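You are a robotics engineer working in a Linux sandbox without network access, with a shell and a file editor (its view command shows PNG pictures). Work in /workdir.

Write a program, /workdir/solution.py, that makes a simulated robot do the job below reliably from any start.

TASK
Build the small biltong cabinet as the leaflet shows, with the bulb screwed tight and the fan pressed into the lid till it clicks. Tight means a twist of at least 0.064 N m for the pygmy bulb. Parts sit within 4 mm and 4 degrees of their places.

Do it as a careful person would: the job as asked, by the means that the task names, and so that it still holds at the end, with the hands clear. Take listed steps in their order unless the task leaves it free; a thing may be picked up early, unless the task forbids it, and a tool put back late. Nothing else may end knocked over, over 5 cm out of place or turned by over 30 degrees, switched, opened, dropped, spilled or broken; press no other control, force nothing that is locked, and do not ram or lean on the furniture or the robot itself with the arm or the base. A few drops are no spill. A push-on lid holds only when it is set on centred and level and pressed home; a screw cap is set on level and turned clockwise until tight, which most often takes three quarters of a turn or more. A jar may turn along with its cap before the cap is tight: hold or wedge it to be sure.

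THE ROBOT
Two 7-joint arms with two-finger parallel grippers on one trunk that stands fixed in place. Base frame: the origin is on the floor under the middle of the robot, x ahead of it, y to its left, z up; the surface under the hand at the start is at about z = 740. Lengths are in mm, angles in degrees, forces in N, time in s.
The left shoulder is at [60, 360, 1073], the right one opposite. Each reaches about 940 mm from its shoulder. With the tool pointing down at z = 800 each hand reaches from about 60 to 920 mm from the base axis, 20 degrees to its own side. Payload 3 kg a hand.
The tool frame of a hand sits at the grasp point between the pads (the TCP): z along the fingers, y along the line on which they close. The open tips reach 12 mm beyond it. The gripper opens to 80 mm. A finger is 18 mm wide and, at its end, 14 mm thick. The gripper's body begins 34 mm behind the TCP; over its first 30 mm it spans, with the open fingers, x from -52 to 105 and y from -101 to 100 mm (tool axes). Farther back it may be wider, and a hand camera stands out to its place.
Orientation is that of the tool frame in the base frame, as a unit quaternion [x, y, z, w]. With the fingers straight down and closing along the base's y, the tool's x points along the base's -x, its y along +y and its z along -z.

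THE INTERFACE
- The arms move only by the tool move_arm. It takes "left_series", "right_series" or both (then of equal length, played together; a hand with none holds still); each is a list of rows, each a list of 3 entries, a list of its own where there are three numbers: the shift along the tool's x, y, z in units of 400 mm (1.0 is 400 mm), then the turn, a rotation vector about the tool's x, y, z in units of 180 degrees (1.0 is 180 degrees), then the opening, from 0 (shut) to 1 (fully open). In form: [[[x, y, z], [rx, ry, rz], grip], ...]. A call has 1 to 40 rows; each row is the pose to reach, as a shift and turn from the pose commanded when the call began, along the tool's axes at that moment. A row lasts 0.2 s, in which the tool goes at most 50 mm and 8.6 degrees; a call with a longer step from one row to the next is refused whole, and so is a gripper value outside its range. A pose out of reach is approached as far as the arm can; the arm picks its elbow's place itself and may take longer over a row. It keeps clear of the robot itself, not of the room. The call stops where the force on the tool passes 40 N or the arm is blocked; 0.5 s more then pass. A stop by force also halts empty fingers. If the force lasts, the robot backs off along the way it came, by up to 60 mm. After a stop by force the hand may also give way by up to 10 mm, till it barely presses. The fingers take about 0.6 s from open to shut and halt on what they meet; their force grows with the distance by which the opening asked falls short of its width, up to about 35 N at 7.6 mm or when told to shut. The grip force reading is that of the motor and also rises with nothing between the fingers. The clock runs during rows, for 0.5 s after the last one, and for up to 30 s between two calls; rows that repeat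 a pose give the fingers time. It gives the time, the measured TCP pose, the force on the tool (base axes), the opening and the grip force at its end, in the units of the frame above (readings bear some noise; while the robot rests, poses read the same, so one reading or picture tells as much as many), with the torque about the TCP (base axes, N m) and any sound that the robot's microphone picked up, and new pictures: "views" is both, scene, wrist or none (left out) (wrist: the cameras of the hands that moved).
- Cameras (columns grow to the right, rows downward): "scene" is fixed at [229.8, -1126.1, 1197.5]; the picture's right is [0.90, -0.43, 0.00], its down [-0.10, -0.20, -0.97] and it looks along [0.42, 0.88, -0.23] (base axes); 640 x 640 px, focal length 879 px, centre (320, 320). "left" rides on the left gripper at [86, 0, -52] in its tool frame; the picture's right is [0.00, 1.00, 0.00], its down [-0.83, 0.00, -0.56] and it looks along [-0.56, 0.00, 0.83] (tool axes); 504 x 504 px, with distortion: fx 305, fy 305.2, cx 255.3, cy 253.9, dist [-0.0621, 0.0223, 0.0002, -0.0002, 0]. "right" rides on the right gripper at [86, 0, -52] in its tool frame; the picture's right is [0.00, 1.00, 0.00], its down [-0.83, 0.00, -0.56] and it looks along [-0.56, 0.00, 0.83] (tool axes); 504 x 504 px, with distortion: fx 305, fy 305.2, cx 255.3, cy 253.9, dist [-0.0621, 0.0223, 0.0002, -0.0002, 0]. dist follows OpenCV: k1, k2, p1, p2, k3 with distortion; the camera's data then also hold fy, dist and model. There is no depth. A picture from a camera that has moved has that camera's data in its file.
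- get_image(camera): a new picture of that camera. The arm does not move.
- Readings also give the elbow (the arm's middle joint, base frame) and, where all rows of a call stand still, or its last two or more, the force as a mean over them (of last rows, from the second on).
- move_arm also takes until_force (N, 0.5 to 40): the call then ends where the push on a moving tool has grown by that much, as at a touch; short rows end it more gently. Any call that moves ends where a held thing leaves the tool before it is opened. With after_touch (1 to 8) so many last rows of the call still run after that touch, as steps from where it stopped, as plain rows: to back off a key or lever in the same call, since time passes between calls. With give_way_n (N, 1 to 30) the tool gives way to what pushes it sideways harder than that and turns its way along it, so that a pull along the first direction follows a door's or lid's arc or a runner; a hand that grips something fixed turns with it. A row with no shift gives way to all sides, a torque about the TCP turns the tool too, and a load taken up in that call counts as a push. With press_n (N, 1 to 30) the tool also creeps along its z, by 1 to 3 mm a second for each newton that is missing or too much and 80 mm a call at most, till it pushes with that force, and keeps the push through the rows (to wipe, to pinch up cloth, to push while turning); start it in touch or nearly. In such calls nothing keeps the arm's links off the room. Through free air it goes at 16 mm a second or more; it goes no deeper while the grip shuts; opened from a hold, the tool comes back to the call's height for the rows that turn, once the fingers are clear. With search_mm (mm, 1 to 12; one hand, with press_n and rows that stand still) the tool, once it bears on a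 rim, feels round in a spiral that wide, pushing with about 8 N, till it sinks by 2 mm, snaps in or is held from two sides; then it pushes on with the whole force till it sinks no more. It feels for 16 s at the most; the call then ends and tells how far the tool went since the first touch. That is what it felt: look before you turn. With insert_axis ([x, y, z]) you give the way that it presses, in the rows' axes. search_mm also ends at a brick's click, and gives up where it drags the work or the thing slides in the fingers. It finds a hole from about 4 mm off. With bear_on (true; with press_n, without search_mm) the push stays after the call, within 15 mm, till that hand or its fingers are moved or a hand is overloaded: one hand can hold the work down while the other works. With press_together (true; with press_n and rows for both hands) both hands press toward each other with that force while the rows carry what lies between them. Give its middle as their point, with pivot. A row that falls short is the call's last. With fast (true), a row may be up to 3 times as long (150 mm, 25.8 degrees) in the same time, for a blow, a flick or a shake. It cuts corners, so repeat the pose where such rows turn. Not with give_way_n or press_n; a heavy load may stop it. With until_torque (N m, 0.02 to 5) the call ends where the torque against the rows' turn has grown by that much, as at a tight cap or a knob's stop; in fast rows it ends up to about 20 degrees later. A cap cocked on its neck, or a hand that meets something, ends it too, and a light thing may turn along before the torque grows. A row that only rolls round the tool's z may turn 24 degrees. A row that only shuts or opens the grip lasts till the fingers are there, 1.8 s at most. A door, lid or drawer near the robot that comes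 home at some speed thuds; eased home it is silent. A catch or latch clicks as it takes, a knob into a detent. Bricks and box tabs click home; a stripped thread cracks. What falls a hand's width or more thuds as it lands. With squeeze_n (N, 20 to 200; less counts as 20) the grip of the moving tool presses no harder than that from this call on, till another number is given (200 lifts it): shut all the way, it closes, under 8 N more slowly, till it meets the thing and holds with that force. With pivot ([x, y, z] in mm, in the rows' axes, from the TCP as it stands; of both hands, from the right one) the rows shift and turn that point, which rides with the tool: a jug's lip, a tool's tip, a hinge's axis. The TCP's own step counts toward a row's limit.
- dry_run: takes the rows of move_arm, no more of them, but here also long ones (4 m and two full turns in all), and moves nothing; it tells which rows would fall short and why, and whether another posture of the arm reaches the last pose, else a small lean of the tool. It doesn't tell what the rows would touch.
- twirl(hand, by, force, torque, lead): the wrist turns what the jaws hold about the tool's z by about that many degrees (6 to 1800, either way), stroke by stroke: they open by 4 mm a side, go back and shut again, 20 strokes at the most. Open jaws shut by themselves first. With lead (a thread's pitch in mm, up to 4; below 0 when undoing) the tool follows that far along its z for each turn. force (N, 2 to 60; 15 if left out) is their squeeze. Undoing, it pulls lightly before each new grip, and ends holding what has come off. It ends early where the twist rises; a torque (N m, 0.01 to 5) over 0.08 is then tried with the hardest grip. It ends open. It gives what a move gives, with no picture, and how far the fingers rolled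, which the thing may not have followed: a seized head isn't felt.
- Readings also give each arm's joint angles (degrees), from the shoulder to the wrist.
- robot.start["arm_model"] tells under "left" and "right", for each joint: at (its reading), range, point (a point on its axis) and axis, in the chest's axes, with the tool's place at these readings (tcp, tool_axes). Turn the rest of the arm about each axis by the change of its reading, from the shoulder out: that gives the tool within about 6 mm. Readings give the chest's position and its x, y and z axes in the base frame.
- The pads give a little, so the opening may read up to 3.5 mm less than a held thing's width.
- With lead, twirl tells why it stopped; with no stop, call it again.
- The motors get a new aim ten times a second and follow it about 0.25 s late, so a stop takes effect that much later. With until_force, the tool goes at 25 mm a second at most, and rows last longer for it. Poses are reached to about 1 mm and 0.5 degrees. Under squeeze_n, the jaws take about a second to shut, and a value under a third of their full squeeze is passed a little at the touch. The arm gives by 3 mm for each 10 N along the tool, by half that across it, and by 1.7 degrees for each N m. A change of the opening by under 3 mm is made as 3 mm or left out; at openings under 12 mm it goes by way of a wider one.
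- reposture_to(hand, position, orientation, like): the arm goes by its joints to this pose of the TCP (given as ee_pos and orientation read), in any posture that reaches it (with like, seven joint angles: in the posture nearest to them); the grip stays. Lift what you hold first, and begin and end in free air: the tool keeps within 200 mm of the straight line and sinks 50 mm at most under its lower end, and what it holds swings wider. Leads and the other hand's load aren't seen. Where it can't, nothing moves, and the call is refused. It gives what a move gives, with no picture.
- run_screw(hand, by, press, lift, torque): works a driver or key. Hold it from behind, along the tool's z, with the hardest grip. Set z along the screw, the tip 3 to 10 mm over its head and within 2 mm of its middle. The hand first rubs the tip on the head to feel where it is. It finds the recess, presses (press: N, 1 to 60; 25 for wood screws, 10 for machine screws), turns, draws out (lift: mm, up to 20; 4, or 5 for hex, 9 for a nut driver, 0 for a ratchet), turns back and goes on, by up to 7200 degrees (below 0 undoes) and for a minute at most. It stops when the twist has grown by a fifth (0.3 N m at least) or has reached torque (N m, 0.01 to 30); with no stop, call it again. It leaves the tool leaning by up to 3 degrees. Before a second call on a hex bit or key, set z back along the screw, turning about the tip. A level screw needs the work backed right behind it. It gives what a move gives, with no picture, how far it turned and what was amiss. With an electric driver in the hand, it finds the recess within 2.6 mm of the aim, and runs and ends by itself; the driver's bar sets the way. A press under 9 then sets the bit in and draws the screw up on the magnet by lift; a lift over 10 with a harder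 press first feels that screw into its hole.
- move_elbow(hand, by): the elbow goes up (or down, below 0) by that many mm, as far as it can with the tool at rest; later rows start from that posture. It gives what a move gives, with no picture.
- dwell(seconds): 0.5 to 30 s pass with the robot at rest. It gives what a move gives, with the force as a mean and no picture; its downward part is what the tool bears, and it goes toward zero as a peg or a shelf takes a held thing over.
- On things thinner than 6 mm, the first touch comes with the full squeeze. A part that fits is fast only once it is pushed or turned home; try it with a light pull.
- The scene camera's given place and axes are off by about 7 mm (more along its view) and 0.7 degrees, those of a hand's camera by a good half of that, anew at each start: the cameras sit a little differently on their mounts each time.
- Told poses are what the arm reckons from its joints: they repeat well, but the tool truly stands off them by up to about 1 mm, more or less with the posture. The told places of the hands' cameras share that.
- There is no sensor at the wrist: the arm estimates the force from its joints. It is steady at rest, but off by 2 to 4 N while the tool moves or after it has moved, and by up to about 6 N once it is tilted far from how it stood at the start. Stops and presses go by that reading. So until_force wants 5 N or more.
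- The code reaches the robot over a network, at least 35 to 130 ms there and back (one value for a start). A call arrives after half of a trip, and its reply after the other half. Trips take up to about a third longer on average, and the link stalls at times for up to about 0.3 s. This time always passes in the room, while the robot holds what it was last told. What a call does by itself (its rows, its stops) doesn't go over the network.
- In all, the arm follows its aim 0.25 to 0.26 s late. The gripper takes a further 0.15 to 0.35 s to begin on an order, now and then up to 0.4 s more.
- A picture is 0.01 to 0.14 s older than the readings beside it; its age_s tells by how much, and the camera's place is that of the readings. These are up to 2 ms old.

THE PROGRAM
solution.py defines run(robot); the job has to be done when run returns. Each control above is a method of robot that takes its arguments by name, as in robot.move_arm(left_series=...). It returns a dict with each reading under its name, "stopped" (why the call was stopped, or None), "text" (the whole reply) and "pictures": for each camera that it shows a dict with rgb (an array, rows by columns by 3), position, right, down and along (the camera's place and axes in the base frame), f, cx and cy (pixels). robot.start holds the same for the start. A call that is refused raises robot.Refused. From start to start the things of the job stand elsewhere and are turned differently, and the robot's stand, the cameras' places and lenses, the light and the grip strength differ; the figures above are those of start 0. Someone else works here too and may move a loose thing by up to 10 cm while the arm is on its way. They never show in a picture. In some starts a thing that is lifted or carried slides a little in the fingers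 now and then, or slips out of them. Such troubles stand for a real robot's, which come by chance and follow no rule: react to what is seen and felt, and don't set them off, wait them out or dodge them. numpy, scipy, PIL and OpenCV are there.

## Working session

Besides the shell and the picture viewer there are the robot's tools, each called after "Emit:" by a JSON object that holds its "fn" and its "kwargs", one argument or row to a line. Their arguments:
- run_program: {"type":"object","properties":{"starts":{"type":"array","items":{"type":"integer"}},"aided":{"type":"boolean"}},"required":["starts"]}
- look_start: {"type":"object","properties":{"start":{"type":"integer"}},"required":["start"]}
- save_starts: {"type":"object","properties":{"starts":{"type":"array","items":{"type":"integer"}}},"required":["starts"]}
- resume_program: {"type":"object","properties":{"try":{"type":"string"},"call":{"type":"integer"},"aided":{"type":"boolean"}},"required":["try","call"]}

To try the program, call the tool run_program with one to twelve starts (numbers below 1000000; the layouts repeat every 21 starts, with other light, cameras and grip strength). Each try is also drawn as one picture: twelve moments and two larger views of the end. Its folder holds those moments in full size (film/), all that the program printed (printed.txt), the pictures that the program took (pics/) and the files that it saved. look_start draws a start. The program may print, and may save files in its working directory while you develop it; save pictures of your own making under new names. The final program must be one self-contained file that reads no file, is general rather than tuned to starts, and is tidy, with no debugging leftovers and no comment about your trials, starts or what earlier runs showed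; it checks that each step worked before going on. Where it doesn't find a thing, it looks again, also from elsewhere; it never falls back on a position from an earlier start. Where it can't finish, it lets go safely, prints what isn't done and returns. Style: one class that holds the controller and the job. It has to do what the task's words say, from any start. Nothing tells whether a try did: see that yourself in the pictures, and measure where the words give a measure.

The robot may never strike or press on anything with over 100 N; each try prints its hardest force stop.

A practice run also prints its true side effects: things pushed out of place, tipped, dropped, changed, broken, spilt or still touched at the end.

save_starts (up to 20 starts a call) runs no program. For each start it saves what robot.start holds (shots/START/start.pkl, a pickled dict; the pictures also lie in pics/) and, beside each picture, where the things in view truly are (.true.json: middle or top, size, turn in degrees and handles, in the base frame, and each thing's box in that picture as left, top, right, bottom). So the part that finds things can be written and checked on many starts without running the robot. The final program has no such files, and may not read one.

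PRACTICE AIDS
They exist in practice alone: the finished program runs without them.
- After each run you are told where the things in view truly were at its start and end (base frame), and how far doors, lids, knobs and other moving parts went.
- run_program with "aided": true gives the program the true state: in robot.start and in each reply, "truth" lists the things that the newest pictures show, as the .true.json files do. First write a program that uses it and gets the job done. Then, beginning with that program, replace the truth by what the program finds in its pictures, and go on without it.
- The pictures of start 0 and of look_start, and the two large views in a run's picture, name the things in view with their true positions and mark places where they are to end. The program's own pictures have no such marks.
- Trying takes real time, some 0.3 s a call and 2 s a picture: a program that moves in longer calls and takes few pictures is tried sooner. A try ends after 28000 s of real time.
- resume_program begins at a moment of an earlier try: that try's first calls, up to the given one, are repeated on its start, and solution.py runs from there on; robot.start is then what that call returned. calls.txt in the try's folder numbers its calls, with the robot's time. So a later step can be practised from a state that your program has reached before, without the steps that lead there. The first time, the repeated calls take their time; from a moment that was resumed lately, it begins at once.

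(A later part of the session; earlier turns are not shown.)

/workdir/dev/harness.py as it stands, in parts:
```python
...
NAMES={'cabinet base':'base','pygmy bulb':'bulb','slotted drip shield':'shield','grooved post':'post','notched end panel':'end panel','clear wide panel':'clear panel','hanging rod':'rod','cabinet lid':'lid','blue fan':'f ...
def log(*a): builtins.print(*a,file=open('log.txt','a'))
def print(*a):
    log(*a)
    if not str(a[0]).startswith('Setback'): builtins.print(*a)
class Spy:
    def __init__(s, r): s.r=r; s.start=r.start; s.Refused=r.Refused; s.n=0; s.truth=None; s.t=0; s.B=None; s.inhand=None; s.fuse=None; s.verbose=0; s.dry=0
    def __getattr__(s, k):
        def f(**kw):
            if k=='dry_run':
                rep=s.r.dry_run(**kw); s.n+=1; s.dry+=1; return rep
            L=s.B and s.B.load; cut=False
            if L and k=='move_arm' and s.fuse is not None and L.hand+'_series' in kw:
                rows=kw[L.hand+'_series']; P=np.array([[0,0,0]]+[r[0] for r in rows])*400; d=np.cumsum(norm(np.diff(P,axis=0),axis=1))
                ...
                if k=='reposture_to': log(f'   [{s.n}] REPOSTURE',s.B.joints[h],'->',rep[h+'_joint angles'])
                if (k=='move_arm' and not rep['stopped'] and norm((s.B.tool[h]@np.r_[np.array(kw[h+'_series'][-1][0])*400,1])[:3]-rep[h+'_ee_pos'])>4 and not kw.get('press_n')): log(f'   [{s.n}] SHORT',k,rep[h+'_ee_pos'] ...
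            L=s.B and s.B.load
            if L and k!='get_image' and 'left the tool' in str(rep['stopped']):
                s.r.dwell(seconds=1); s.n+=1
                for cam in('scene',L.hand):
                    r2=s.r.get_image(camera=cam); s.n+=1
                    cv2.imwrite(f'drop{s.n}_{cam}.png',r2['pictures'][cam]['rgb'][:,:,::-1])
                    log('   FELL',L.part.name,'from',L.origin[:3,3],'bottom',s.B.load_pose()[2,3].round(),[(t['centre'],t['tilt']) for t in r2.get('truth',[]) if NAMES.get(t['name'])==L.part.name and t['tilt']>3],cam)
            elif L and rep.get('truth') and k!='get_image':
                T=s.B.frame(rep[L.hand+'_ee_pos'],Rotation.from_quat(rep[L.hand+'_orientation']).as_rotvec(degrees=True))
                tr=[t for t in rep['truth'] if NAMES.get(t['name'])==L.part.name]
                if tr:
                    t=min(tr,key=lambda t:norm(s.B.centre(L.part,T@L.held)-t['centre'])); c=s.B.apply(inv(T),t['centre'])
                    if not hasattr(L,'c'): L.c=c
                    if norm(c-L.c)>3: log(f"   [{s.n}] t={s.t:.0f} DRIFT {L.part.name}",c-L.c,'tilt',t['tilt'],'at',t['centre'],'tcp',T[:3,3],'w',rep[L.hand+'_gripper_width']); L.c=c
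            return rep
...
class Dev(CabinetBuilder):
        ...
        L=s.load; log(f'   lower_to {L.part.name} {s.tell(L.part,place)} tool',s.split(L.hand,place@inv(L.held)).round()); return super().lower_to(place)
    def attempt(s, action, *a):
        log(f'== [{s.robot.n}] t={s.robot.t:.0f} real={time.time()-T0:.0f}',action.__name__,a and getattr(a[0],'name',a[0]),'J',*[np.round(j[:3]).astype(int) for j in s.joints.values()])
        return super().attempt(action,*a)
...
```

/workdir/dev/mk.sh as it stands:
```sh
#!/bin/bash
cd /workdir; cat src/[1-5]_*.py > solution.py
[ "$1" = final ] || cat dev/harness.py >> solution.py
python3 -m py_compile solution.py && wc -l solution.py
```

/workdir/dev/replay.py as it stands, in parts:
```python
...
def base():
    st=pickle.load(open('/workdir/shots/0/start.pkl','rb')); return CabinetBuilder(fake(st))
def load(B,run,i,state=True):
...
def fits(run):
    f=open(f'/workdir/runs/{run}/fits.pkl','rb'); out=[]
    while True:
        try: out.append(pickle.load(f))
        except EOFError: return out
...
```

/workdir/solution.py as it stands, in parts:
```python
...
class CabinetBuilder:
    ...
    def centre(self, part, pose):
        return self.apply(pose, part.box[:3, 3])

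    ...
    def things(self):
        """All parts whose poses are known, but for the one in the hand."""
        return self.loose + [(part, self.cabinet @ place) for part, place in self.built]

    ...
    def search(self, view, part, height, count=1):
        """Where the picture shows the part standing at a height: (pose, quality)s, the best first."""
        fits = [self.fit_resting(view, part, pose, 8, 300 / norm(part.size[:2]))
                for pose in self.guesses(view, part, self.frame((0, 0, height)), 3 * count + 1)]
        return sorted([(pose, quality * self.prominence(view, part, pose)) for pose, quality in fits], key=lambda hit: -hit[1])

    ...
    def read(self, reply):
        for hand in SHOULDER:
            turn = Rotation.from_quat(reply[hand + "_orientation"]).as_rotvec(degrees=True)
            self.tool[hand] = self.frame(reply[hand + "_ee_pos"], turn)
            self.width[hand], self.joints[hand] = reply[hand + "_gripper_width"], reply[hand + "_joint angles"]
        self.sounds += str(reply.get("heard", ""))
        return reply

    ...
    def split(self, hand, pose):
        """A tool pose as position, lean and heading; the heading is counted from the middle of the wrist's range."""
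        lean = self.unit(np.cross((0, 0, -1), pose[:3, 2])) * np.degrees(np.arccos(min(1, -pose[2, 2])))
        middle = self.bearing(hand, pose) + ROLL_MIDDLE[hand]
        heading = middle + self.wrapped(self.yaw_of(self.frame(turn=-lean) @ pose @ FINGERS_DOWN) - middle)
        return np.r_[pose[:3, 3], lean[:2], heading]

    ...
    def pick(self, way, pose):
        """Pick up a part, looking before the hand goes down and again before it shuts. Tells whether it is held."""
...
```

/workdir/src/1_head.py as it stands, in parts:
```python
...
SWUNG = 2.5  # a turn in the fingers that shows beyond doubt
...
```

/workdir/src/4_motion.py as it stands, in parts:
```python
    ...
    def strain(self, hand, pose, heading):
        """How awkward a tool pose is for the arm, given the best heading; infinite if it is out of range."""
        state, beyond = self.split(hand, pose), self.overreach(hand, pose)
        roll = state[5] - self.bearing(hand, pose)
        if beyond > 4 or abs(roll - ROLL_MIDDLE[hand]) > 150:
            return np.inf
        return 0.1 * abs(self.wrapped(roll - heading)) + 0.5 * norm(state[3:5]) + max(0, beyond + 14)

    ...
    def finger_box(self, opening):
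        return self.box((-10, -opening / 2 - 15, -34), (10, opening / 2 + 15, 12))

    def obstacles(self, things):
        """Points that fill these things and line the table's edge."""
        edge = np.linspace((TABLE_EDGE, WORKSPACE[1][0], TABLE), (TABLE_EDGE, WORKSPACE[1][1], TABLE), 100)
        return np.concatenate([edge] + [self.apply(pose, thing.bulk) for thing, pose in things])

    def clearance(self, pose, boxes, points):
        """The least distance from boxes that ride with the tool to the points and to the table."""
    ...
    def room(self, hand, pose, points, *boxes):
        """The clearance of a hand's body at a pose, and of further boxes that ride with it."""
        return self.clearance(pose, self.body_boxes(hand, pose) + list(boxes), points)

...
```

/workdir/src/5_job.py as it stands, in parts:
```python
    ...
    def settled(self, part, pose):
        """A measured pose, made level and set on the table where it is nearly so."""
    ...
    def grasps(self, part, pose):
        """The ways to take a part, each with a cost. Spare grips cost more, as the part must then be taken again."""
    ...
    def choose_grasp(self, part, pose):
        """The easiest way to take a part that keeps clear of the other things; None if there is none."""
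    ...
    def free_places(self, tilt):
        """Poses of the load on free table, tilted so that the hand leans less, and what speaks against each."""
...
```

```bash
cd /workdir/dev && python3 - <<'P'
s=open('harness.py').read()
s=s.replace("""[(t['centre'],t['tilt']) for t in r2.get('truth',[]) if NAMES.get(t['name'])==L.part.name and t['tilt']>3],cam)""",
"""[(t['centre'],t['tilt']) for t in r2.get('truth',[]) if NAMES.get(t['name'])==L.part.name and all(norm(s.B.centre(p,P)-t['centre'])>15 for p,P in s.B.things() if p is L.part)],cam)""")
s=s.replace("""    def attempt(s, action, *a):
""","""    def pick(s, way, pose):
        n=way.part.name; s.robot.fuse=None
        if RNG.random()<DROP.get(n,0)*(1 if s.fresh else 0.0): s.robot.fuse=RNG.uniform(10,RANGE[n]+250*(n=='fan' and len(s.built)>10)); log('   FUSE',n,round(s.robot.fuse))
        r=super().pick(way,pose); s.fresh=s.fresh and not r
        if not r: log('   pick failed')
        return r
    def engages(s, seat): s.robot.fuse=None; return super().engages(seat)
    def install(s, part, place):
        if len(s.built)>=UPTO: raise LookupError('END OF TEST')
        return super().install(part,place)
    def attempt(s, action, *a):
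        s.fresh=True
""")
s=s.replace("class Spy:","DROP={}; UPTO=99; RNG=np.random.default_rng()\nRANGE={'base':230,'bulb':260,'shield':380,'fan':280,'post':330,'end panel':560,'clear panel':660,'rod':520,'lid':600}\nclass Spy:")
open('harness.py','w').write(s)
P
cat > mkrig.sh <<'E'
#!/bin/bash
# usage: mkrig.sh "{'post':0.5}" upto
cd /workdir; dev/mk.sh; echo "DROP=$1; UPTO=${2:-99}" >> solution.py
E
cat > drops.py <<'P'
import sys,glob,re
for d in sorted(glob.glob(f'/workdir/runs/{sys.argv[1]}_start*')):
    L=open(d+'/log.txt').read().split('\n'); print('##',d.split('/')[-1],[l for l in L if l][-1][:70])
    steps='\n'.join(L).split('\n== ')
    for st in steps:
        if not re.search('Setback|Stopped, as (?!END)|Error|SWUNG|pick failed',st): continue
        out=[]
        for l in st.split('\n'):
            l=re.sub(r'\s+',' ',l).replace('[ ','[').replace('. ',' ').replace('.]',']')
            if m:=re.match(r' FUSE \D+(\d+)',l): out.append('f'+m[1])
            elif m:=re.match(r' FELL .*bottom (\d+)\S* (.*) scene',l): out.append('FELL z%s %s'%(m[1],re.sub(r'\.0|[ \[\]]','',m[2])))
            elif m:=re.match(r' v(\d+) confirm (\S+) q (.*) (True|False)',l): out.append(f'v{m[1]}c{m[2]}{max(map(float,m[3].split())):.2f}{m[4][0]}')
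            elif m:=re.match(r' grasp \D+ (l|r)\w+ \[(.*?)\] cost (\d+).*?(REGRIP|$)',l):
                a=[float(x) for x in m[2].split()]; out.append(f"G{m[1]}{(a[3]**2+a[4]**2)**.5:.0f}/c{m[3]}{'R' if m[4] else ''}")
            elif m:=re.match(r' lower_to \D+ (\S+) tool \[(.*)\]',l):
                a=[float(x) for x in m[2].split()]; out.append(f"put{m[1]}{(a[3]**2+a[4]**2)**.5:.0f}")
            elif 'slid' in l and '->' in l: out.append('drag')
            elif 'no grasp' in l: out.append('nograsp')
            elif 'pick failed' in l or 'SWUNG' in l or 'REPOSTURE' in l: out.append(l.strip()[:20])
            elif l.startswith('Setback') and 'slipped' not in l: out.append('!'+l[9:60])
            elif 'STOP' in l and 'left the tool' not in l: out.append('STOP'+l.split('STOP')[1][:50])
            elif 'STOP' in l and 'rig' not in l: out.append('REALSLIP')
            elif 'Error' in l: out.append(l[:150])
        print('  ',st.split('\n')[0].split('real=')[1].split(' J ')[0].split(' ',1)[1].replace('install ',''),':',' '.join(out)[:int(sys.argv[2]) if len(sys.argv)>2 else 420])
P
chmod +x mkrig.sh; ./mkrig.sh "{'base':0.3,'bulb':0.6,'shield':0.6,'fan':0.7,'post':0.55}" 7
```

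```text
1633 solution.py
```

Emit:
{"fn": "run_program", "kwargs": {
  "starts": [63,64,65,66,67,68,69,70],
  "aided": true
}}

```text
start 63: the program ran to its end; ended at 513 s after 204 calls; force stops 0; side effects: none; picture: runs/032_start63/film.png
truly, at the start (base frame, mm): cabinet base middle [822.0, 193.0, 768.0], turned -79.0 degrees; grooved post middle [738.0, 417.0, 843.0], turned -90.0 degrees; grooved post middle [738.0, 353.0, 843.0], turned -90.0 degrees; grooved post middle [802.0, 417.0, 843.0], turned -90.0 degrees; grooved post middle [802.0, 353.0, 843.0], turned -90.0 degrees; clear wide panel middle [810.0, 555.0, 832.0], turned -90.0 degrees; notched end panel middle [690.0, 555.0, 832.0], turned -90.0 degrees; clear wide panel middle [870.0, 555.0, 832.0], turned -90.0 degrees; notched end panel middle [750.0, 555.0, 832.0], turned -90.0 degrees; hanging rod middle [660.0, -150.0, 764.0], turned -90.0 degrees; hanging rod middle [694.0, -150.0, 764.0], turned -90.0 degrees; hanging rod middle [730.0, -150.0, 764.0], turned -90.0 degrees; slotted drip shield middle [867.0, 5.0, 778.0], turned -105.0 degrees; cabinet lid middle [883.0, -187.0, 756.0], turned -95.0 degrees; pygmy bulb middle [670.0, 15.0, 771.0], turned -90.0 degrees; blue fan middle [746.0, -2.0, 756.0], turned -81.0 degrees
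truly, at the end (base frame, mm): cabinet base middle [598.0, 160.0, 768.0], turned -91.0 degrees; grooved post middle [738.0, 417.0, 843.0], turned -90.0 degrees; grooved post middle [738.0, 353.0, 843.0], turned -90.0 degrees; grooved post middle [802.0, 417.0, 843.0], turned -90.0 degrees; grooved post middle [802.0, 353.0, 843.0], turned -90.0 degrees; clear wide panel middle [810.0, 555.0, 832.0], turned -90.0 degrees; notched end panel middle [690.0, 555.0, 832.0], turned -90.0 degrees; clear wide panel middle [870.0, 555.0, 832.0], turned -90.0 degrees; notched end panel middle [750.0, 555.0, 832.0], turned -90.0 degrees; hanging rod middle [659.0, -217.0, 764.0], turned -89.0 degrees; hanging rod middle [694.0, -150.0, 764.0], turned -90.0 degrees; hanging rod middle [730.0, -150.0, 764.0], turned -90.0 degrees; slotted drip shield middle [649.0, -49.0, 780.0], turned 131.0 degrees; cabinet lid middle [883.0, -187.0, 756.0], turned -95.0 degrees; pygmy bulb middle [598.0, 160.0, 811.0], turned -105.0 degrees; blue fan middle [746.0, -2.0, 756.0], turned -81.0 degrees
Stopped, as there is no room for the shield. Not done: shield, post, post, post, post, end panel, end panel, clear panel, clear panel, rod, rod, rod, lid, fan.

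start 64: the program ran to its end; ended at 329 s after 159 calls; force stops 0; side effects: none; picture: runs/032_start64/film.png
truly, at the start (base frame, mm): cabinet base middle [742.0, 207.0, 768.0], turned -97.0 degrees; grooved post middle [738.0, 417.0, 843.0], turned -90.0 degrees; grooved post middle [738.0, 353.0, 843.0], turned -90.0 degrees; grooved post middle [802.0, 417.0, 843.0], turned -90.0 degrees; grooved post middle [802.0, 353.0, 843.0], turned -90.0 degrees; clear wide panel middle [810.0, 555.0, 832.0], turned -90.0 degrees; notched end panel middle [690.0, 555.0, 832.0], turned -90.0 degrees; clear wide panel middle [870.0, 555.0, 832.0], turned -90.0 degrees; notched end panel middle [750.0, 555.0, 832.0], turned -90.0 degrees; hanging rod middle [660.0, -150.0, 764.0], turned -90.0 degrees; hanging rod middle [694.0, -150.0, 764.0], turned -90.0 degrees; hanging rod middle [730.0, -150.0, 764.0], turned -90.0 degrees; slotted drip shield middle [891.0, 120.0, 778.0], turned -118.0 degrees; cabinet lid middle [848.0, -145.0, 756.0], turned -94.0 degrees; pygmy bulb middle [670.0, 15.0, 771.0], turned -90.0 degrees; blue fan middle [746.0, 22.0, 756.0], turned -65.0 degrees
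truly, at the end (base frame, mm): cabinet base middle [598.0, 159.0, 768.0], turned -90.0 degrees; grooved post middle [738.0, 417.0, 843.0], turned -90.0 degrees; grooved post middle [738.0, 353.0, 843.0], turned -90.0 degrees; grooved post middle [802.0, 417.0, 843.0], turned -90.0 degrees; grooved post middle [802.0, 353.0, 843.0], turned -90.0 degrees; clear wide panel middle [810.0, 555.0, 832.0], turned -90.0 degrees; notched end panel middle [690.0, 555.0, 832.0], turned -90.0 degrees; clear wide panel middle [870.0, 555.0, 832.0], turned -90.0 degrees; notched end panel middle [750.0, 555.0, 832.0], turned -90.0 degrees; hanging rod middle [660.0, -150.0, 764.0], turned -90.0 degrees; hanging rod middle [694.0, -150.0, 764.0], turned -90.0 degrees; hanging rod middle [730.0, -150.0, 764.0], turned -90.0 degrees; slotted drip shield middle [891.0, 121.0, 778.0], turned -118.0 degrees; cabinet lid middle [848.0, -145.0, 756.0], turned -94.0 degrees; pygmy bulb middle [853.0, 79.0, 754.0], turned -155.0 degrees; blue fan middle [746.0, 21.0, 756.0], turned -65.0 degrees
Stopped, as the bulb can't be reached. Not done: bulb, shield, post, post, post, post, end panel, end panel, clear panel, clear panel, rod, rod, rod, lid, fan.

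start 65: the program ran to its end; ended at 271 s after 130 calls; force stops 0; side effects: none; picture: runs/032_start65/film.png
truly, at the start (base frame, mm): cabinet base middle [754.0, 204.0, 768.0], turned -95.0 degrees; grooved post middle [738.0, 417.0, 843.0], turned -90.0 degrees; grooved post middle [738.0, 353.0, 843.0], turned -90.0 degrees; grooved post middle [802.0, 417.0, 843.0], turned -90.0 degrees; grooved post middle [802.0, 353.0, 843.0], turned -90.0 degrees; clear wide panel middle [810.0, 555.0, 832.0], turned -90.0 degrees; notched end panel middle [690.0, 555.0, 832.0], turned -90.0 degrees; clear wide panel middle [870.0, 555.0, 832.0], turned -90.0 degrees; notched end panel middle [750.0, 555.0, 832.0], turned -90.0 degrees; hanging rod middle [660.0, -150.0, 764.0], turned -90.0 degrees; hanging rod middle [694.0, -150.0, 764.0], turned -90.0 degrees; hanging rod middle [730.0, -150.0, 764.0], turned -90.0 degrees; slotted drip shield middle [854.0, 9.0, 778.0], turned -85.0 degrees; cabinet lid middle [857.0, -169.0, 756.0], turned -88.0 degrees; pygmy bulb middle [670.0, 15.0, 771.0], turned -90.0 degrees; blue fan middle [772.0, 42.0, 756.0], turned -82.0 degrees
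truly, at the end (base frame, mm): cabinet base middle [598.0, 160.0, 768.0], turned -90.0 degrees; grooved post middle [738.0, 417.0, 843.0], turned -90.0 degrees; grooved post middle [738.0, 353.0, 843.0], turned -90.0 degrees; grooved post middle [802.0, 417.0, 843.0], turned -90.0 degrees; grooved post middle [802.0, 353.0, 843.0], turned -90.0 degrees; clear wide panel middle [810.0, 555.0, 832.0], turned -90.0 degrees; notched end panel middle [690.0, 555.0, 832.0], turned -90.0 degrees; clear wide panel middle [870.0, 555.0, 832.0], turned -90.0 degrees; notched end panel middle [750.0, 555.0, 832.0], turned -90.0 degrees; hanging rod middle [660.0, -150.0, 764.0], turned -90.0 degrees; hanging rod middle [694.0, -150.0, 764.0], turned -90.0 degrees; hanging rod middle [730.0, -150.0, 764.0], turned -90.0 degrees; slotted drip shield middle [854.0, 9.0, 778.0], turned -85.0 degrees; cabinet lid middle [857.0, -169.0, 756.0], turned -88.0 degrees; pygmy bulb middle [722.0, 61.0, 753.0], turned 37.0 degrees; blue fan middle [772.0, 42.0, 756.0], turned -82.0 degrees
Stopped, as there is no room for the bulb. Not done: bulb, shield, post, post, post, post, end panel, end panel, clear panel, clear panel, rod, rod, rod, lid, fan.

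start 66: the program ran to its end; ended at 832 s after 401 calls; force stops 0; side effects: none; picture: runs/032_start66/film.png
truly, at the start (base frame, mm): cabinet base middle [787.0, 185.0, 768.0], turned -101.0 degrees; grooved post middle [738.0, 417.0, 843.0], turned -90.0 degrees; grooved post middle [738.0, 353.0, 843.0], turned -90.0 degrees; grooved post middle [802.0, 417.0, 843.0], turned -90.0 degrees; grooved post middle [802.0, 353.0, 843.0], turned -90.0 degrees; clear wide panel middle [810.0, 555.0, 832.0], turned -90.0 degrees; notched end panel middle [690.0, 555.0, 832.0], turned -90.0 degrees; clear wide panel middle [870.0, 555.0, 832.0], turned -90.0 degrees; notched end panel middle [750.0, 555.0, 832.0], turned -90.0 degrees; hanging rod middle [660.0, -150.0, 764.0], turned -90.0 degrees; hanging rod middle [694.0, -150.0, 764.0], turned -90.0 degrees; hanging rod middle [730.0, -150.0, 764.0], turned -90.0 degrees; slotted drip shield middle [837.0, 5.0, 778.0], turned -95.0 degrees; cabinet lid middle [854.0, -158.0, 756.0], turned -88.0 degrees; pygmy bulb middle [670.0, 15.0, 771.0], turned -90.0 degrees; blue fan middle [741.0, 17.0, 756.0], turned -95.0 degrees
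truly, at the end (base frame, mm): cabinet base middle [600.0, 160.0, 768.0], turned -91.0 degrees; grooved post middle [738.0, 417.0, 843.0], turned -90.0 degrees; grooved post middle [738.0, 353.0, 843.0], turned -90.0 degrees; grooved post middle [802.0, 417.0, 843.0], turned -90.0 degrees; grooved post middle [802.0, 353.0, 843.0], turned -90.0 degrees; clear wide panel middle [810.0, 555.0, 832.0], turned -90.0 degrees; notched end panel middle [690.0, 555.0, 832.0], turned -90.0 degrees; clear wide panel middle [870.0, 555.0, 832.0], turned -90.0 degrees; notched end panel middle [750.0, 555.0, 832.0], turned -90.0 degrees; hanging rod middle [660.0, -150.0, 764.0], turned -90.0 degrees; hanging rod middle [694.0, -150.0, 764.0], turned -90.0 degrees; hanging rod middle [730.0, -150.0, 764.0], turned -90.0 degrees; slotted drip shield middle [831.0, 13.0, 778.0], turned -88.0 degrees; cabinet lid middle [854.0, -158.0, 756.0], turned -88.0 degrees; pygmy bulb middle [627.0, 102.0, 803.0], turned -102.0 degrees; blue fan middle [741.0, 17.0, 756.0], turned -95.0 degrees
Stopped, as no bulb is to be seen. Not done: bulb, shield, post, post, post, post, end panel, end panel, clear panel, clear panel, rod, rod, rod, lid, fan.

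start 67: the program ran to its end; ended at 924 s after 400 calls; force stops 0; side effects: none; picture: runs/032_start67/film.png
truly, at the start (base frame, mm): cabinet base middle [764.0, 183.0, 768.0], turned -87.0 degrees; grooved post middle [738.0, 417.0, 843.0], turned -90.0 degrees; grooved post middle [738.0, 353.0, 843.0], turned -90.0 degrees; grooved post middle [802.0, 417.0, 843.0], turned -90.0 degrees; grooved post middle [802.0, 353.0, 843.0], turned -90.0 degrees; clear wide panel middle [810.0, 555.0, 832.0], turned -90.0 degrees; notched end panel middle [690.0, 555.0, 832.0], turned -90.0 degrees; clear wide panel middle [870.0, 555.0, 832.0], turned -90.0 degrees; notched end panel middle [750.0, 555.0, 832.0], turned -90.0 degrees; hanging rod middle [660.0, -150.0, 764.0], turned -90.0 degrees; hanging rod middle [694.0, -150.0, 764.0], turned -90.0 degrees; hanging rod middle [730.0, -150.0, 764.0], turned -90.0 degrees; slotted drip shield middle [885.0, 15.0, 778.0], turned -86.0 degrees; cabinet lid middle [856.0, -172.0, 756.0], turned -87.0 degrees; pygmy bulb middle [670.0, 15.0, 771.0], turned -90.0 degrees; blue fan middle [737.0, 28.0, 756.0], turned -88.0 degrees
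truly, at the end (base frame, mm): cabinet base middle [599.0, 161.0, 768.0], turned -90.0 degrees; grooved post middle [738.0, 417.0, 843.0], turned -90.0 degrees; grooved post middle [738.0, 353.0, 843.0], turned -90.0 degrees; grooved post middle [802.0, 417.0, 843.0], turned -90.0 degrees; grooved post middle [802.0, 353.0, 843.0], turned -90.0 degrees; clear wide panel middle [810.0, 555.0, 832.0], turned -90.0 degrees; notched end panel middle [690.0, 555.0, 832.0], turned -90.0 degrees; clear wide panel middle [870.0, 555.0, 832.0], turned -90.0 degrees; notched end panel middle [750.0, 555.0, 832.0], turned -90.0 degrees; hanging rod middle [660.0, -150.0, 764.0], turned -90.0 degrees; hanging rod middle [694.0, -150.0, 764.0], turned -90.0 degrees; hanging rod middle [730.0, -150.0, 764.0], turned -90.0 degrees; slotted drip shield middle [885.0, 15.0, 778.0], turned -86.0 degrees; cabinet lid middle [856.0, -172.0, 756.0], turned -87.0 degrees; pygmy bulb middle [640.0, 32.0, 754.0], turned 114.0 degrees; blue fan middle [737.0, 28.0, 756.0], turned -88.0 degrees
Stopped, as the bulb can't be taken. Not done: bulb, shield, post, post, post, post, end panel, end panel, clear panel, clear panel, rod, rod, rod, lid, fan.

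start 68: the program ran to its end; ended at 485 s after 192 calls; force stops 0; side effects: none; picture: runs/032_start68/film.png
truly, at the start (base frame, mm): cabinet base middle [821.0, 187.0, 768.0], turned -102.0 degrees; grooved post middle [738.0, 417.0, 843.0], turned -90.0 degrees; grooved post middle [738.0, 353.0, 843.0], turned -90.0 degrees; grooved post middle [802.0, 417.0, 843.0], turned -90.0 degrees; grooved post middle [802.0, 353.0, 843.0], turned -90.0 degrees; clear wide panel middle [810.0, 555.0, 832.0], turned -90.0 degrees; notched end panel middle [690.0, 555.0, 832.0], turned -90.0 degrees; clear wide panel middle [870.0, 555.0, 832.0], turned -90.0 degrees; notched end panel middle [750.0, 555.0, 832.0], turned -90.0 degrees; hanging rod middle [660.0, -150.0, 764.0], turned -90.0 degrees; hanging rod middle [694.0, -150.0, 764.0], turned -90.0 degrees; hanging rod middle [730.0, -150.0, 764.0], turned -90.0 degrees; slotted drip shield middle [844.0, 19.0, 778.0], turned -84.0 degrees; cabinet lid middle [863.0, -152.0, 756.0], turned -77.0 degrees; pygmy bulb middle [670.0, 15.0, 771.0], turned -90.0 degrees; blue fan middle [747.0, 11.0, 756.0], turned -83.0 degrees
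truly, at the end (base frame, mm): cabinet base middle [598.0, 160.0, 768.0], turned -90.0 degrees; grooved post middle [738.0, 417.0, 843.0], turned -90.0 degrees; grooved post middle [738.0, 353.0, 843.0], turned -90.0 degrees; grooved post middle [802.0, 417.0, 843.0], turned -90.0 degrees; grooved post middle [802.0, 353.0, 843.0], turned -90.0 degrees; clear wide panel middle [810.0, 555.0, 832.0], turned -90.0 degrees; notched end panel middle [690.0, 555.0, 832.0], turned -90.0 degrees; clear wide panel middle [870.0, 555.0, 832.0], turned -90.0 degrees; notched end panel middle [750.0, 555.0, 832.0], turned -90.0 degrees; hanging rod middle [660.0, -150.0, 764.0], turned -90.0 degrees; hanging rod middle [694.0, -150.0, 764.0], turned -90.0 degrees; hanging rod middle [730.0, -150.0, 764.0], turned -90.0 degrees; slotted drip shield middle [871.0, 108.0, 768.0], turned -97.0 degrees; cabinet lid middle [863.0, -152.0, 756.0], turned -77.0 degrees; pygmy bulb middle [598.0, 160.0, 811.0], turned -119.0 degrees; blue fan middle [747.0, 11.0, 756.0], turned -83.0 degrees
Stopped, as the shield can't be reached. Not done: shield, post, post, post, post, end panel, end panel, clear panel, clear panel, rod, rod, rod, lid, fan.

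start 69: the program ran to its end; ended at 621 s after 296 calls; force stops 0; side effects: none; picture: runs/032_start69/film.png
truly, at the start (base frame, mm): cabinet base middle [794.0, 180.0, 768.0], turned -97.0 degrees; grooved post middle [738.0, 417.0, 843.0], turned -90.0 degrees; grooved post middle [738.0, 353.0, 843.0], turned -90.0 degrees; grooved post middle [802.0, 417.0, 843.0], turned -90.0 degrees; grooved post middle [802.0, 353.0, 843.0], turned -90.0 degrees; clear wide panel middle [810.0, 555.0, 832.0], turned -90.0 degrees; notched end panel middle [690.0, 555.0, 832.0], turned -90.0 degrees; clear wide panel middle [870.0, 555.0, 832.0], turned -90.0 degrees; notched end panel middle [750.0, 555.0, 832.0], turned -90.0 degrees; hanging rod middle [660.0, -150.0, 764.0], turned -90.0 degrees; hanging rod middle [694.0, -150.0, 764.0], turned -90.0 degrees; hanging rod middle [730.0, -150.0, 764.0], turned -90.0 degrees; slotted drip shield middle [873.0, -29.0, 778.0], turned -75.0 degrees; cabinet lid middle [856.0, -198.0, 756.0], turned -92.0 degrees; pygmy bulb middle [670.0, 15.0, 771.0], turned -90.0 degrees; blue fan middle [789.0, -23.0, 756.0], turned -102.0 degrees
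truly, at the end (base frame, mm): cabinet base middle [598.0, 159.0, 768.0], turned -90.0 degrees; grooved post middle [738.0, 417.0, 843.0], turned -90.0 degrees; grooved post middle [738.0, 353.0, 843.0], turned -90.0 degrees; grooved post middle [802.0, 417.0, 843.0], turned -90.0 degrees; grooved post middle [802.0, 353.0, 843.0], turned -90.0 degrees; clear wide panel middle [810.0, 555.0, 832.0], turned -90.0 degrees; notched end panel middle [690.0, 555.0, 832.0], turned -90.0 degrees; clear wide panel middle [870.0, 555.0, 832.0], turned -90.0 degrees; notched end panel middle [750.0, 555.0, 832.0], turned -90.0 degrees; hanging rod middle [660.0, -150.0, 764.0], turned -90.0 degrees; hanging rod middle [694.0, -150.0, 764.0], turned -90.0 degrees; hanging rod middle [730.0, -150.0, 764.0], turned -90.0 degrees; slotted drip shield middle [873.0, -29.0, 778.0], turned -75.0 degrees; cabinet lid middle [856.0, -198.0, 756.0], turned -92.0 degrees; pygmy bulb middle [629.0, 101.0, 802.0], turned -108.0 degrees; blue fan middle [789.0, -23.0, 756.0], turned -102.0 degrees
Stopped, as no bulb is to be seen. Not done: bulb, shield, post, post, post, post, end panel, end panel, clear panel, clear panel, rod, rod, rod, lid, fan.

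start 70: the program ran to its end; ended at 552 s after 225 calls; force stops 0; side effects: none; picture: runs/032_start70/film.png
truly, at the start (base frame, mm): cabinet base middle [812.0, 190.0, 768.0], turned -77.0 degrees; grooved post middle [738.0, 417.0, 843.0], turned -90.0 degrees; grooved post middle [738.0, 353.0, 843.0], turned -90.0 degrees; grooved post middle [802.0, 417.0, 843.0], turned -90.0 degrees; grooved post middle [802.0, 353.0, 843.0], turned -90.0 degrees; clear wide panel middle [810.0, 555.0, 832.0], turned -90.0 degrees; notched end panel middle [690.0, 555.0, 832.0], turned -90.0 degrees; clear wide panel middle [870.0, 555.0, 832.0], turned -90.0 degrees; notched end panel middle [750.0, 555.0, 832.0], turned -90.0 degrees; hanging rod middle [660.0, -150.0, 764.0], turned -90.0 degrees; hanging rod middle [694.0, -150.0, 764.0], turned -90.0 degrees; hanging rod middle [730.0, -150.0, 764.0], turned -90.0 degrees; slotted drip shield middle [860.0, -17.0, 778.0], turned -98.0 degrees; cabinet lid middle [876.0, -179.0, 756.0], turned -90.0 degrees; pygmy bulb middle [670.0, 15.0, 771.0], turned -90.0 degrees; blue fan middle [645.0, 109.0, 756.0], turned -68.0 degrees
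truly, at the end (base frame, mm): cabinet base middle [598.0, 159.0, 768.0], turned -92.0 degrees; grooved post middle [738.0, 417.0, 843.0], turned -90.0 degrees; grooved post middle [738.0, 353.0, 843.0], turned -90.0 degrees; grooved post middle [802.0, 417.0, 843.0], turned -90.0 degrees; grooved post middle [802.0, 353.0, 843.0], turned -90.0 degrees; clear wide panel middle [870.0, 555.0, 832.0], turned -90.0 degrees; hanging rod middle [660.0, -150.0, 764.0], turned -90.0 degrees; hanging rod middle [694.0, -150.0, 764.0], turned -90.0 degrees; hanging rod middle [730.0, -150.0, 764.0], turned -90.0 degrees; slotted drip shield middle [907.0, 41.0, 768.0], turned -102.0 degrees; cabinet lid middle [876.0, -179.0, 756.0], turned -90.0 degrees; pygmy bulb middle [598.0, 159.0, 811.0], turned -110.0 degrees; blue fan middle [560.0, -150.0, 756.0], turned 2.0 degrees
Stopped, as the shield can't be reached. Not done: shield, post, post, post, post, end panel, end panel, clear panel, clear panel, rod, rod, rod, lid, fan.
```

```bash
cd /workdir && python3 dev/drops.py 032 520
```

```text
## 032_start63    [199] t=503 jaws 80 -> 79.8 [651.8 -32.3 774.1]
   place_base () : Gl0/c0 f100 put([598,160,757]|0)0 FELL z779 (779,187,768,0) v13c([778,185,756]|0)0.78T Gl0/c0 put([598,160,757]|0)0
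   shield : Gr42/c26 f372 FELL z864 (649,-49,780,119) [181] REPOSTURE [-99 v43c([647,-50,783]|61)0.65T Gr20/c128R !there is no room for the shield. !there is no room for the shield. !there is no room for the shield. !there is no room for the shield. !there is no room for the shield.
## 032_start64    [158] SHORT move_arm [400.5, 550.5, 1054.0] [-52.7, -28.8, 22.4, 14
   place_base () : Gl0/c0 f158 put([598,160,757]|0)0 FELL z780 (677,184,768,0) v13c([675,182,757]|0)0.75T Gl1/c0 put([598,160,757]|0)0
   bulb : Gr0/c3 f210 FELL z832 (853,80,754,90) v39c([853,,80,755]|91)0.69T nograsp
## 032_start65    [125] t=260 jaws 48 -> 47.8 [726.8  53.8 758.3]
   bulb : Gr0/c3 f93 FELL z809 (721,61,754,90) v31c([721,,62,753]|90)0.68T Gr1/c111R !there is no room for the bulb. !there is no room for the bulb. !there is no room for the bulb. !there is no room for the bulb. !there is no room for the bulb.
## 032_start66 Stopped, as no bulb is to be seen. Not done: bulb, shield, post, post,
   bulb : Gr0/c7 f165 FELL z808 (627,102,803,0) v36c([1012,,-68,,763]|27)0.32F v39c([869,,,6,820]|43)0.45T Gr39/c219R pick failed v45c([,852,-157,,767]|67)0.43F v48c([995,-67,763]|13)0.38F v56c([867,,12,829]|136)0.44T Gr37/c113R pick failed v62c([,854,-157,,770]|85)0.39F v65c([871,,,2,834]|134)0.27F v68c([995,-71,761]|7)0.34F v76c([1002,-222,,770]|12)0.35F v79c([,849,-160,,763]|40)0.43F v82c([,857,-152,,731]|12)0.34F v90c([,846,-151,,770]|96)0.33F v93c([1015,,-73,,765]|34)0.31F v96c([824,,13,728]|31)0.30F
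## 032_start67 Stopped, as the bulb can't be taken. Not done: bulb, shield, post, pos
   bulb : Gr0/c4 f76 FELL z808 (640,32,754,90) v31c([629,,26,739]|13)0.46T Gr23/c23 pick failed v38c([639,,33,755]|92)0.64T Gr22/c231R pick failed v44c([639,,32,755]|91)0.64T Gr23/c234R pick failed v50c([639,,32,754]|91)0.73T Gr17/c230R pick failed v56c([639,,33,754]|91)0.64T Gr23/c232R pick failed v62c([639,,32,755]|91)0.71T Gr21/c233R pick failed v68c([639,,32,755]|91)0.67T Gr23/c231R pick failed v74c([639,,33,754]|92)0.71T Gr21/c234R pick failed v80c([639,,33,754]|91)0.73T Gr18/c229R pick failed v86c([639,,33,754]|91)0.65
## 032_start68 Stopped, as the shield can't be reached. Not done: shield, post, post,
   place_base () : Gl0/c0 f69 put([598,160,757]|0)0 FELL z780 (802,186,768,0) v13c([802,185,755]|0)0.82T Gl0/c0 put([598,160,757]|0)0
   shield : Gr33/c17 f275 FELL z816 (871,108,768,90) v43c([875,108,768]|89)0.71T nograsp
## 032_start69 Stopped, as no bulb is to be seen. Not done: bulb, shield, post, post,
   place_base () : Gl0/c0 f147 put([598,160,757]|0)0 FELL z779 (708,173,768,0) v13c([708,171,759]|0)0.83T Gl0/c0 put([598,160,757]|0)0
   bulb : Gr0/c4 f174 FELL z809 (629,101,802,0) v44c([518,283,716]|62)0.21F v47c([,840,-194,,779]|116)0.39F v50c([1009,,-95,,761]|0)0.33F v58c([1021,,-94,,763]|20)0.31F v61c([684,-63,722]|5)0.08F v64c([621,101,866]|18)0.10F v70c([513,274,800]|88)0.17F v73c([518,299,759]|68)0.11F v76c([540,320,739]|101)0.22F
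## 032_start70 Stopped, as the shield can't be reached. Not done: shield, post, post,
   shield : Gr33/c18 f272 FELL z817 (907,41,768,90) v38c([979,,75,783]|90)0.36F v41c([944,,86,801]|89)0.20F v44c([887,-12,777]|13)0.21F [207] REPOSTURE [-13 v52c([913,,41,768]|89)0.69T nograsp
```

```bash
cd /workdir/dev && grep -E "grasp (shield|bulb)" ../runs/032_start6[3458]/log.txt ../runs/032_start70/log.txt | cut -c19-200 | sed 's/  */ /g'; cat > t32.py <<'P'
from replay import *
def state(run,i,name):
    B=base(); v=load(B,run,i); part=B.parts[name]
    F=max([f for f in fits(run) if f[0]==i],key=lambda f:f[7]); pose=B.settled(part,F[6]); B.gets_to=lambda *a:True
    return B,part,pose
def why(B,part,pose,n=8):
    others, racks, own = (B.obstacles(t) for t in (B.things(), B.racks, [(part, pose)]))
    W=sorted(B.grasps(part,pose),key=lambda w:w.cost); print(part.name,B.centre(part,pose).round(),'axis',pose[:3,2].round(2),len(W),'finite',sum(w.cost<1e3 for w in W)); R=[]
    for w in W:
        if w.cost>1e3: break
        t=pose@w.tool; f=B.finger_box(w.opening); R.append((min(B.room(w.hand,t,own)+4,B.room(w.hand,t,others)-5,B.clearance(t,[f],others)+3),w,t,f))
    for g,w,t,f in sorted(R,key=lambda r:-r[0])[:n]: print('  ',w.hand,B.split(w.hand,t).round(),'c %.0f own %.0f oth %.0f fing %.0f rack %.0f'%(w.cost,B.room(w.hand,t,own),B.room(w.hand,t,others),B.clearance(t,[f],others),B.room(w.hand,t,racks,f)))
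if __name__=='__main__':
    for a in (('032_start64',39,'bulb'),('032_start68',43,'shield'),('032_start70',52,'shield'),('032_start67',38,'bulb')): why(*state(*a),3)
    B,part,pose=state('032_start65',31,'bulb'); w=B.choose_grasp(part,pose); B.load=w; w.origin=None; B.tool[w.hand]=pose@w.tool
    P,c=B.free_places(90); print(len(P)); pts=B.obstacles(B.things()+B.racks)
    for p in P[:200:40]: t=p@inv(w.held); print(B.split(w.hand,t).round(),B.strain(w.hand,t,0),B.room(w.hand,t,pts))
P
python3 t32.py
```

```text
3/log.txt: grasp bulb right [667.4 14.5 786. 0. -0. 60. ] cost 4 over -81 dry 0
3/log.txt: grasp shield right [865.8 3.3 803. 14.4 -39.5 200. ] cost 26 over -10 dry 0
3/log.txt: grasp shield right [652.2 -32.4 775. -19.2 -7.1 83.1] cost 128 over -101 dry 2 REGRIP [ 0.7 3.9 54.3] [-98.5 17.4]
4/log.txt: grasp bulb right [668.7 13.1 786. 0. 0. 60. ] cost 3 over -81 dry 0
4/log.txt: no grasp bulb [864.4 54.8 754.4]
5/log.txt: grasp bulb right [670.5 14.2 786. 0. -0. 60. ] cost 3 over -79 dry 0
5/log.txt: grasp bulb right [726.3 54.5 757.9 -1.2 -0.1 -52.9] cost 111 over -5 dry 0 REGRIP [ 0. 4. 36.] [-90. 0.]
8/log.txt: grasp bulb right [668. 15.5 786. -0. 0. 70. ] cost 4 over -80 dry 0
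8/log.txt: grasp shield right [842.6 19.5 803. 16.5 -28.6 210. ] cost 17 over -13 dry 0
8/log.txt: no grasp shield [840.5 112.3 768. ]
0/log.txt: grasp bulb right [667.2 17.1 786. -0. -0. 70. ] cost 4 over -80 dry 0
0/log.txt: grasp shield right [859.8 -16. 803. 11.3 -31. 200. ] cost 18 over -13 dry 0
0/log.txt: no grasp shield [879.1 48.1 768. ]
bulb [853.  80. 754.] axis [-0.42  0.91 -0.02] 928 finite 197
   left [845.  89. 762. -11. -26. -68.] c 105 own 0 oth -8 fing -6 rack -4
   left [846.  88. 762.  -2. -23. -66.] c 108 own 11 oth -8 fing -6 rack -3
   left [846.  86. 762.   7. -19. -65.] c 127 own 18 oth -10 fing -6 rack -2
shield [875. 108. 769.] axis [ 0.99 -0.12  0.03] 3392 finite 0
shield [913.  41. 769.] axis [ 0.98 -0.21  0.04] 3432 finite 0
bulb [640.  33. 753.] axis [-0.91 -0.41 -0.  ] 944 finite 809
   right [631.  29. 757.   4.  -9.  24.] c 68 own 22 oth 7 fing -5 rack -5
   right [631.  29. 757.   4.  -9. 204.] c 96 own 22 oth 6 fing -5 rack -5
   left [631.  29. 757.   4.  -9.  24.] c 102 own 22 oth 7 fing -5 rack -5
468
[600. 352. 757.   0.   0. 270.] inf 24.16430054572842
[608. 439. 757.   0.   0. -10.] inf 3.633065180955453
[603. 528. 757.  -0.   0.  70.] inf -20.89636956038089
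[593. 604. 757.  -0.  -0. 150.] inf -11.700002691434081
[635. 353. 757.   0.  -0. 230.] inf -4.035746096884517
```

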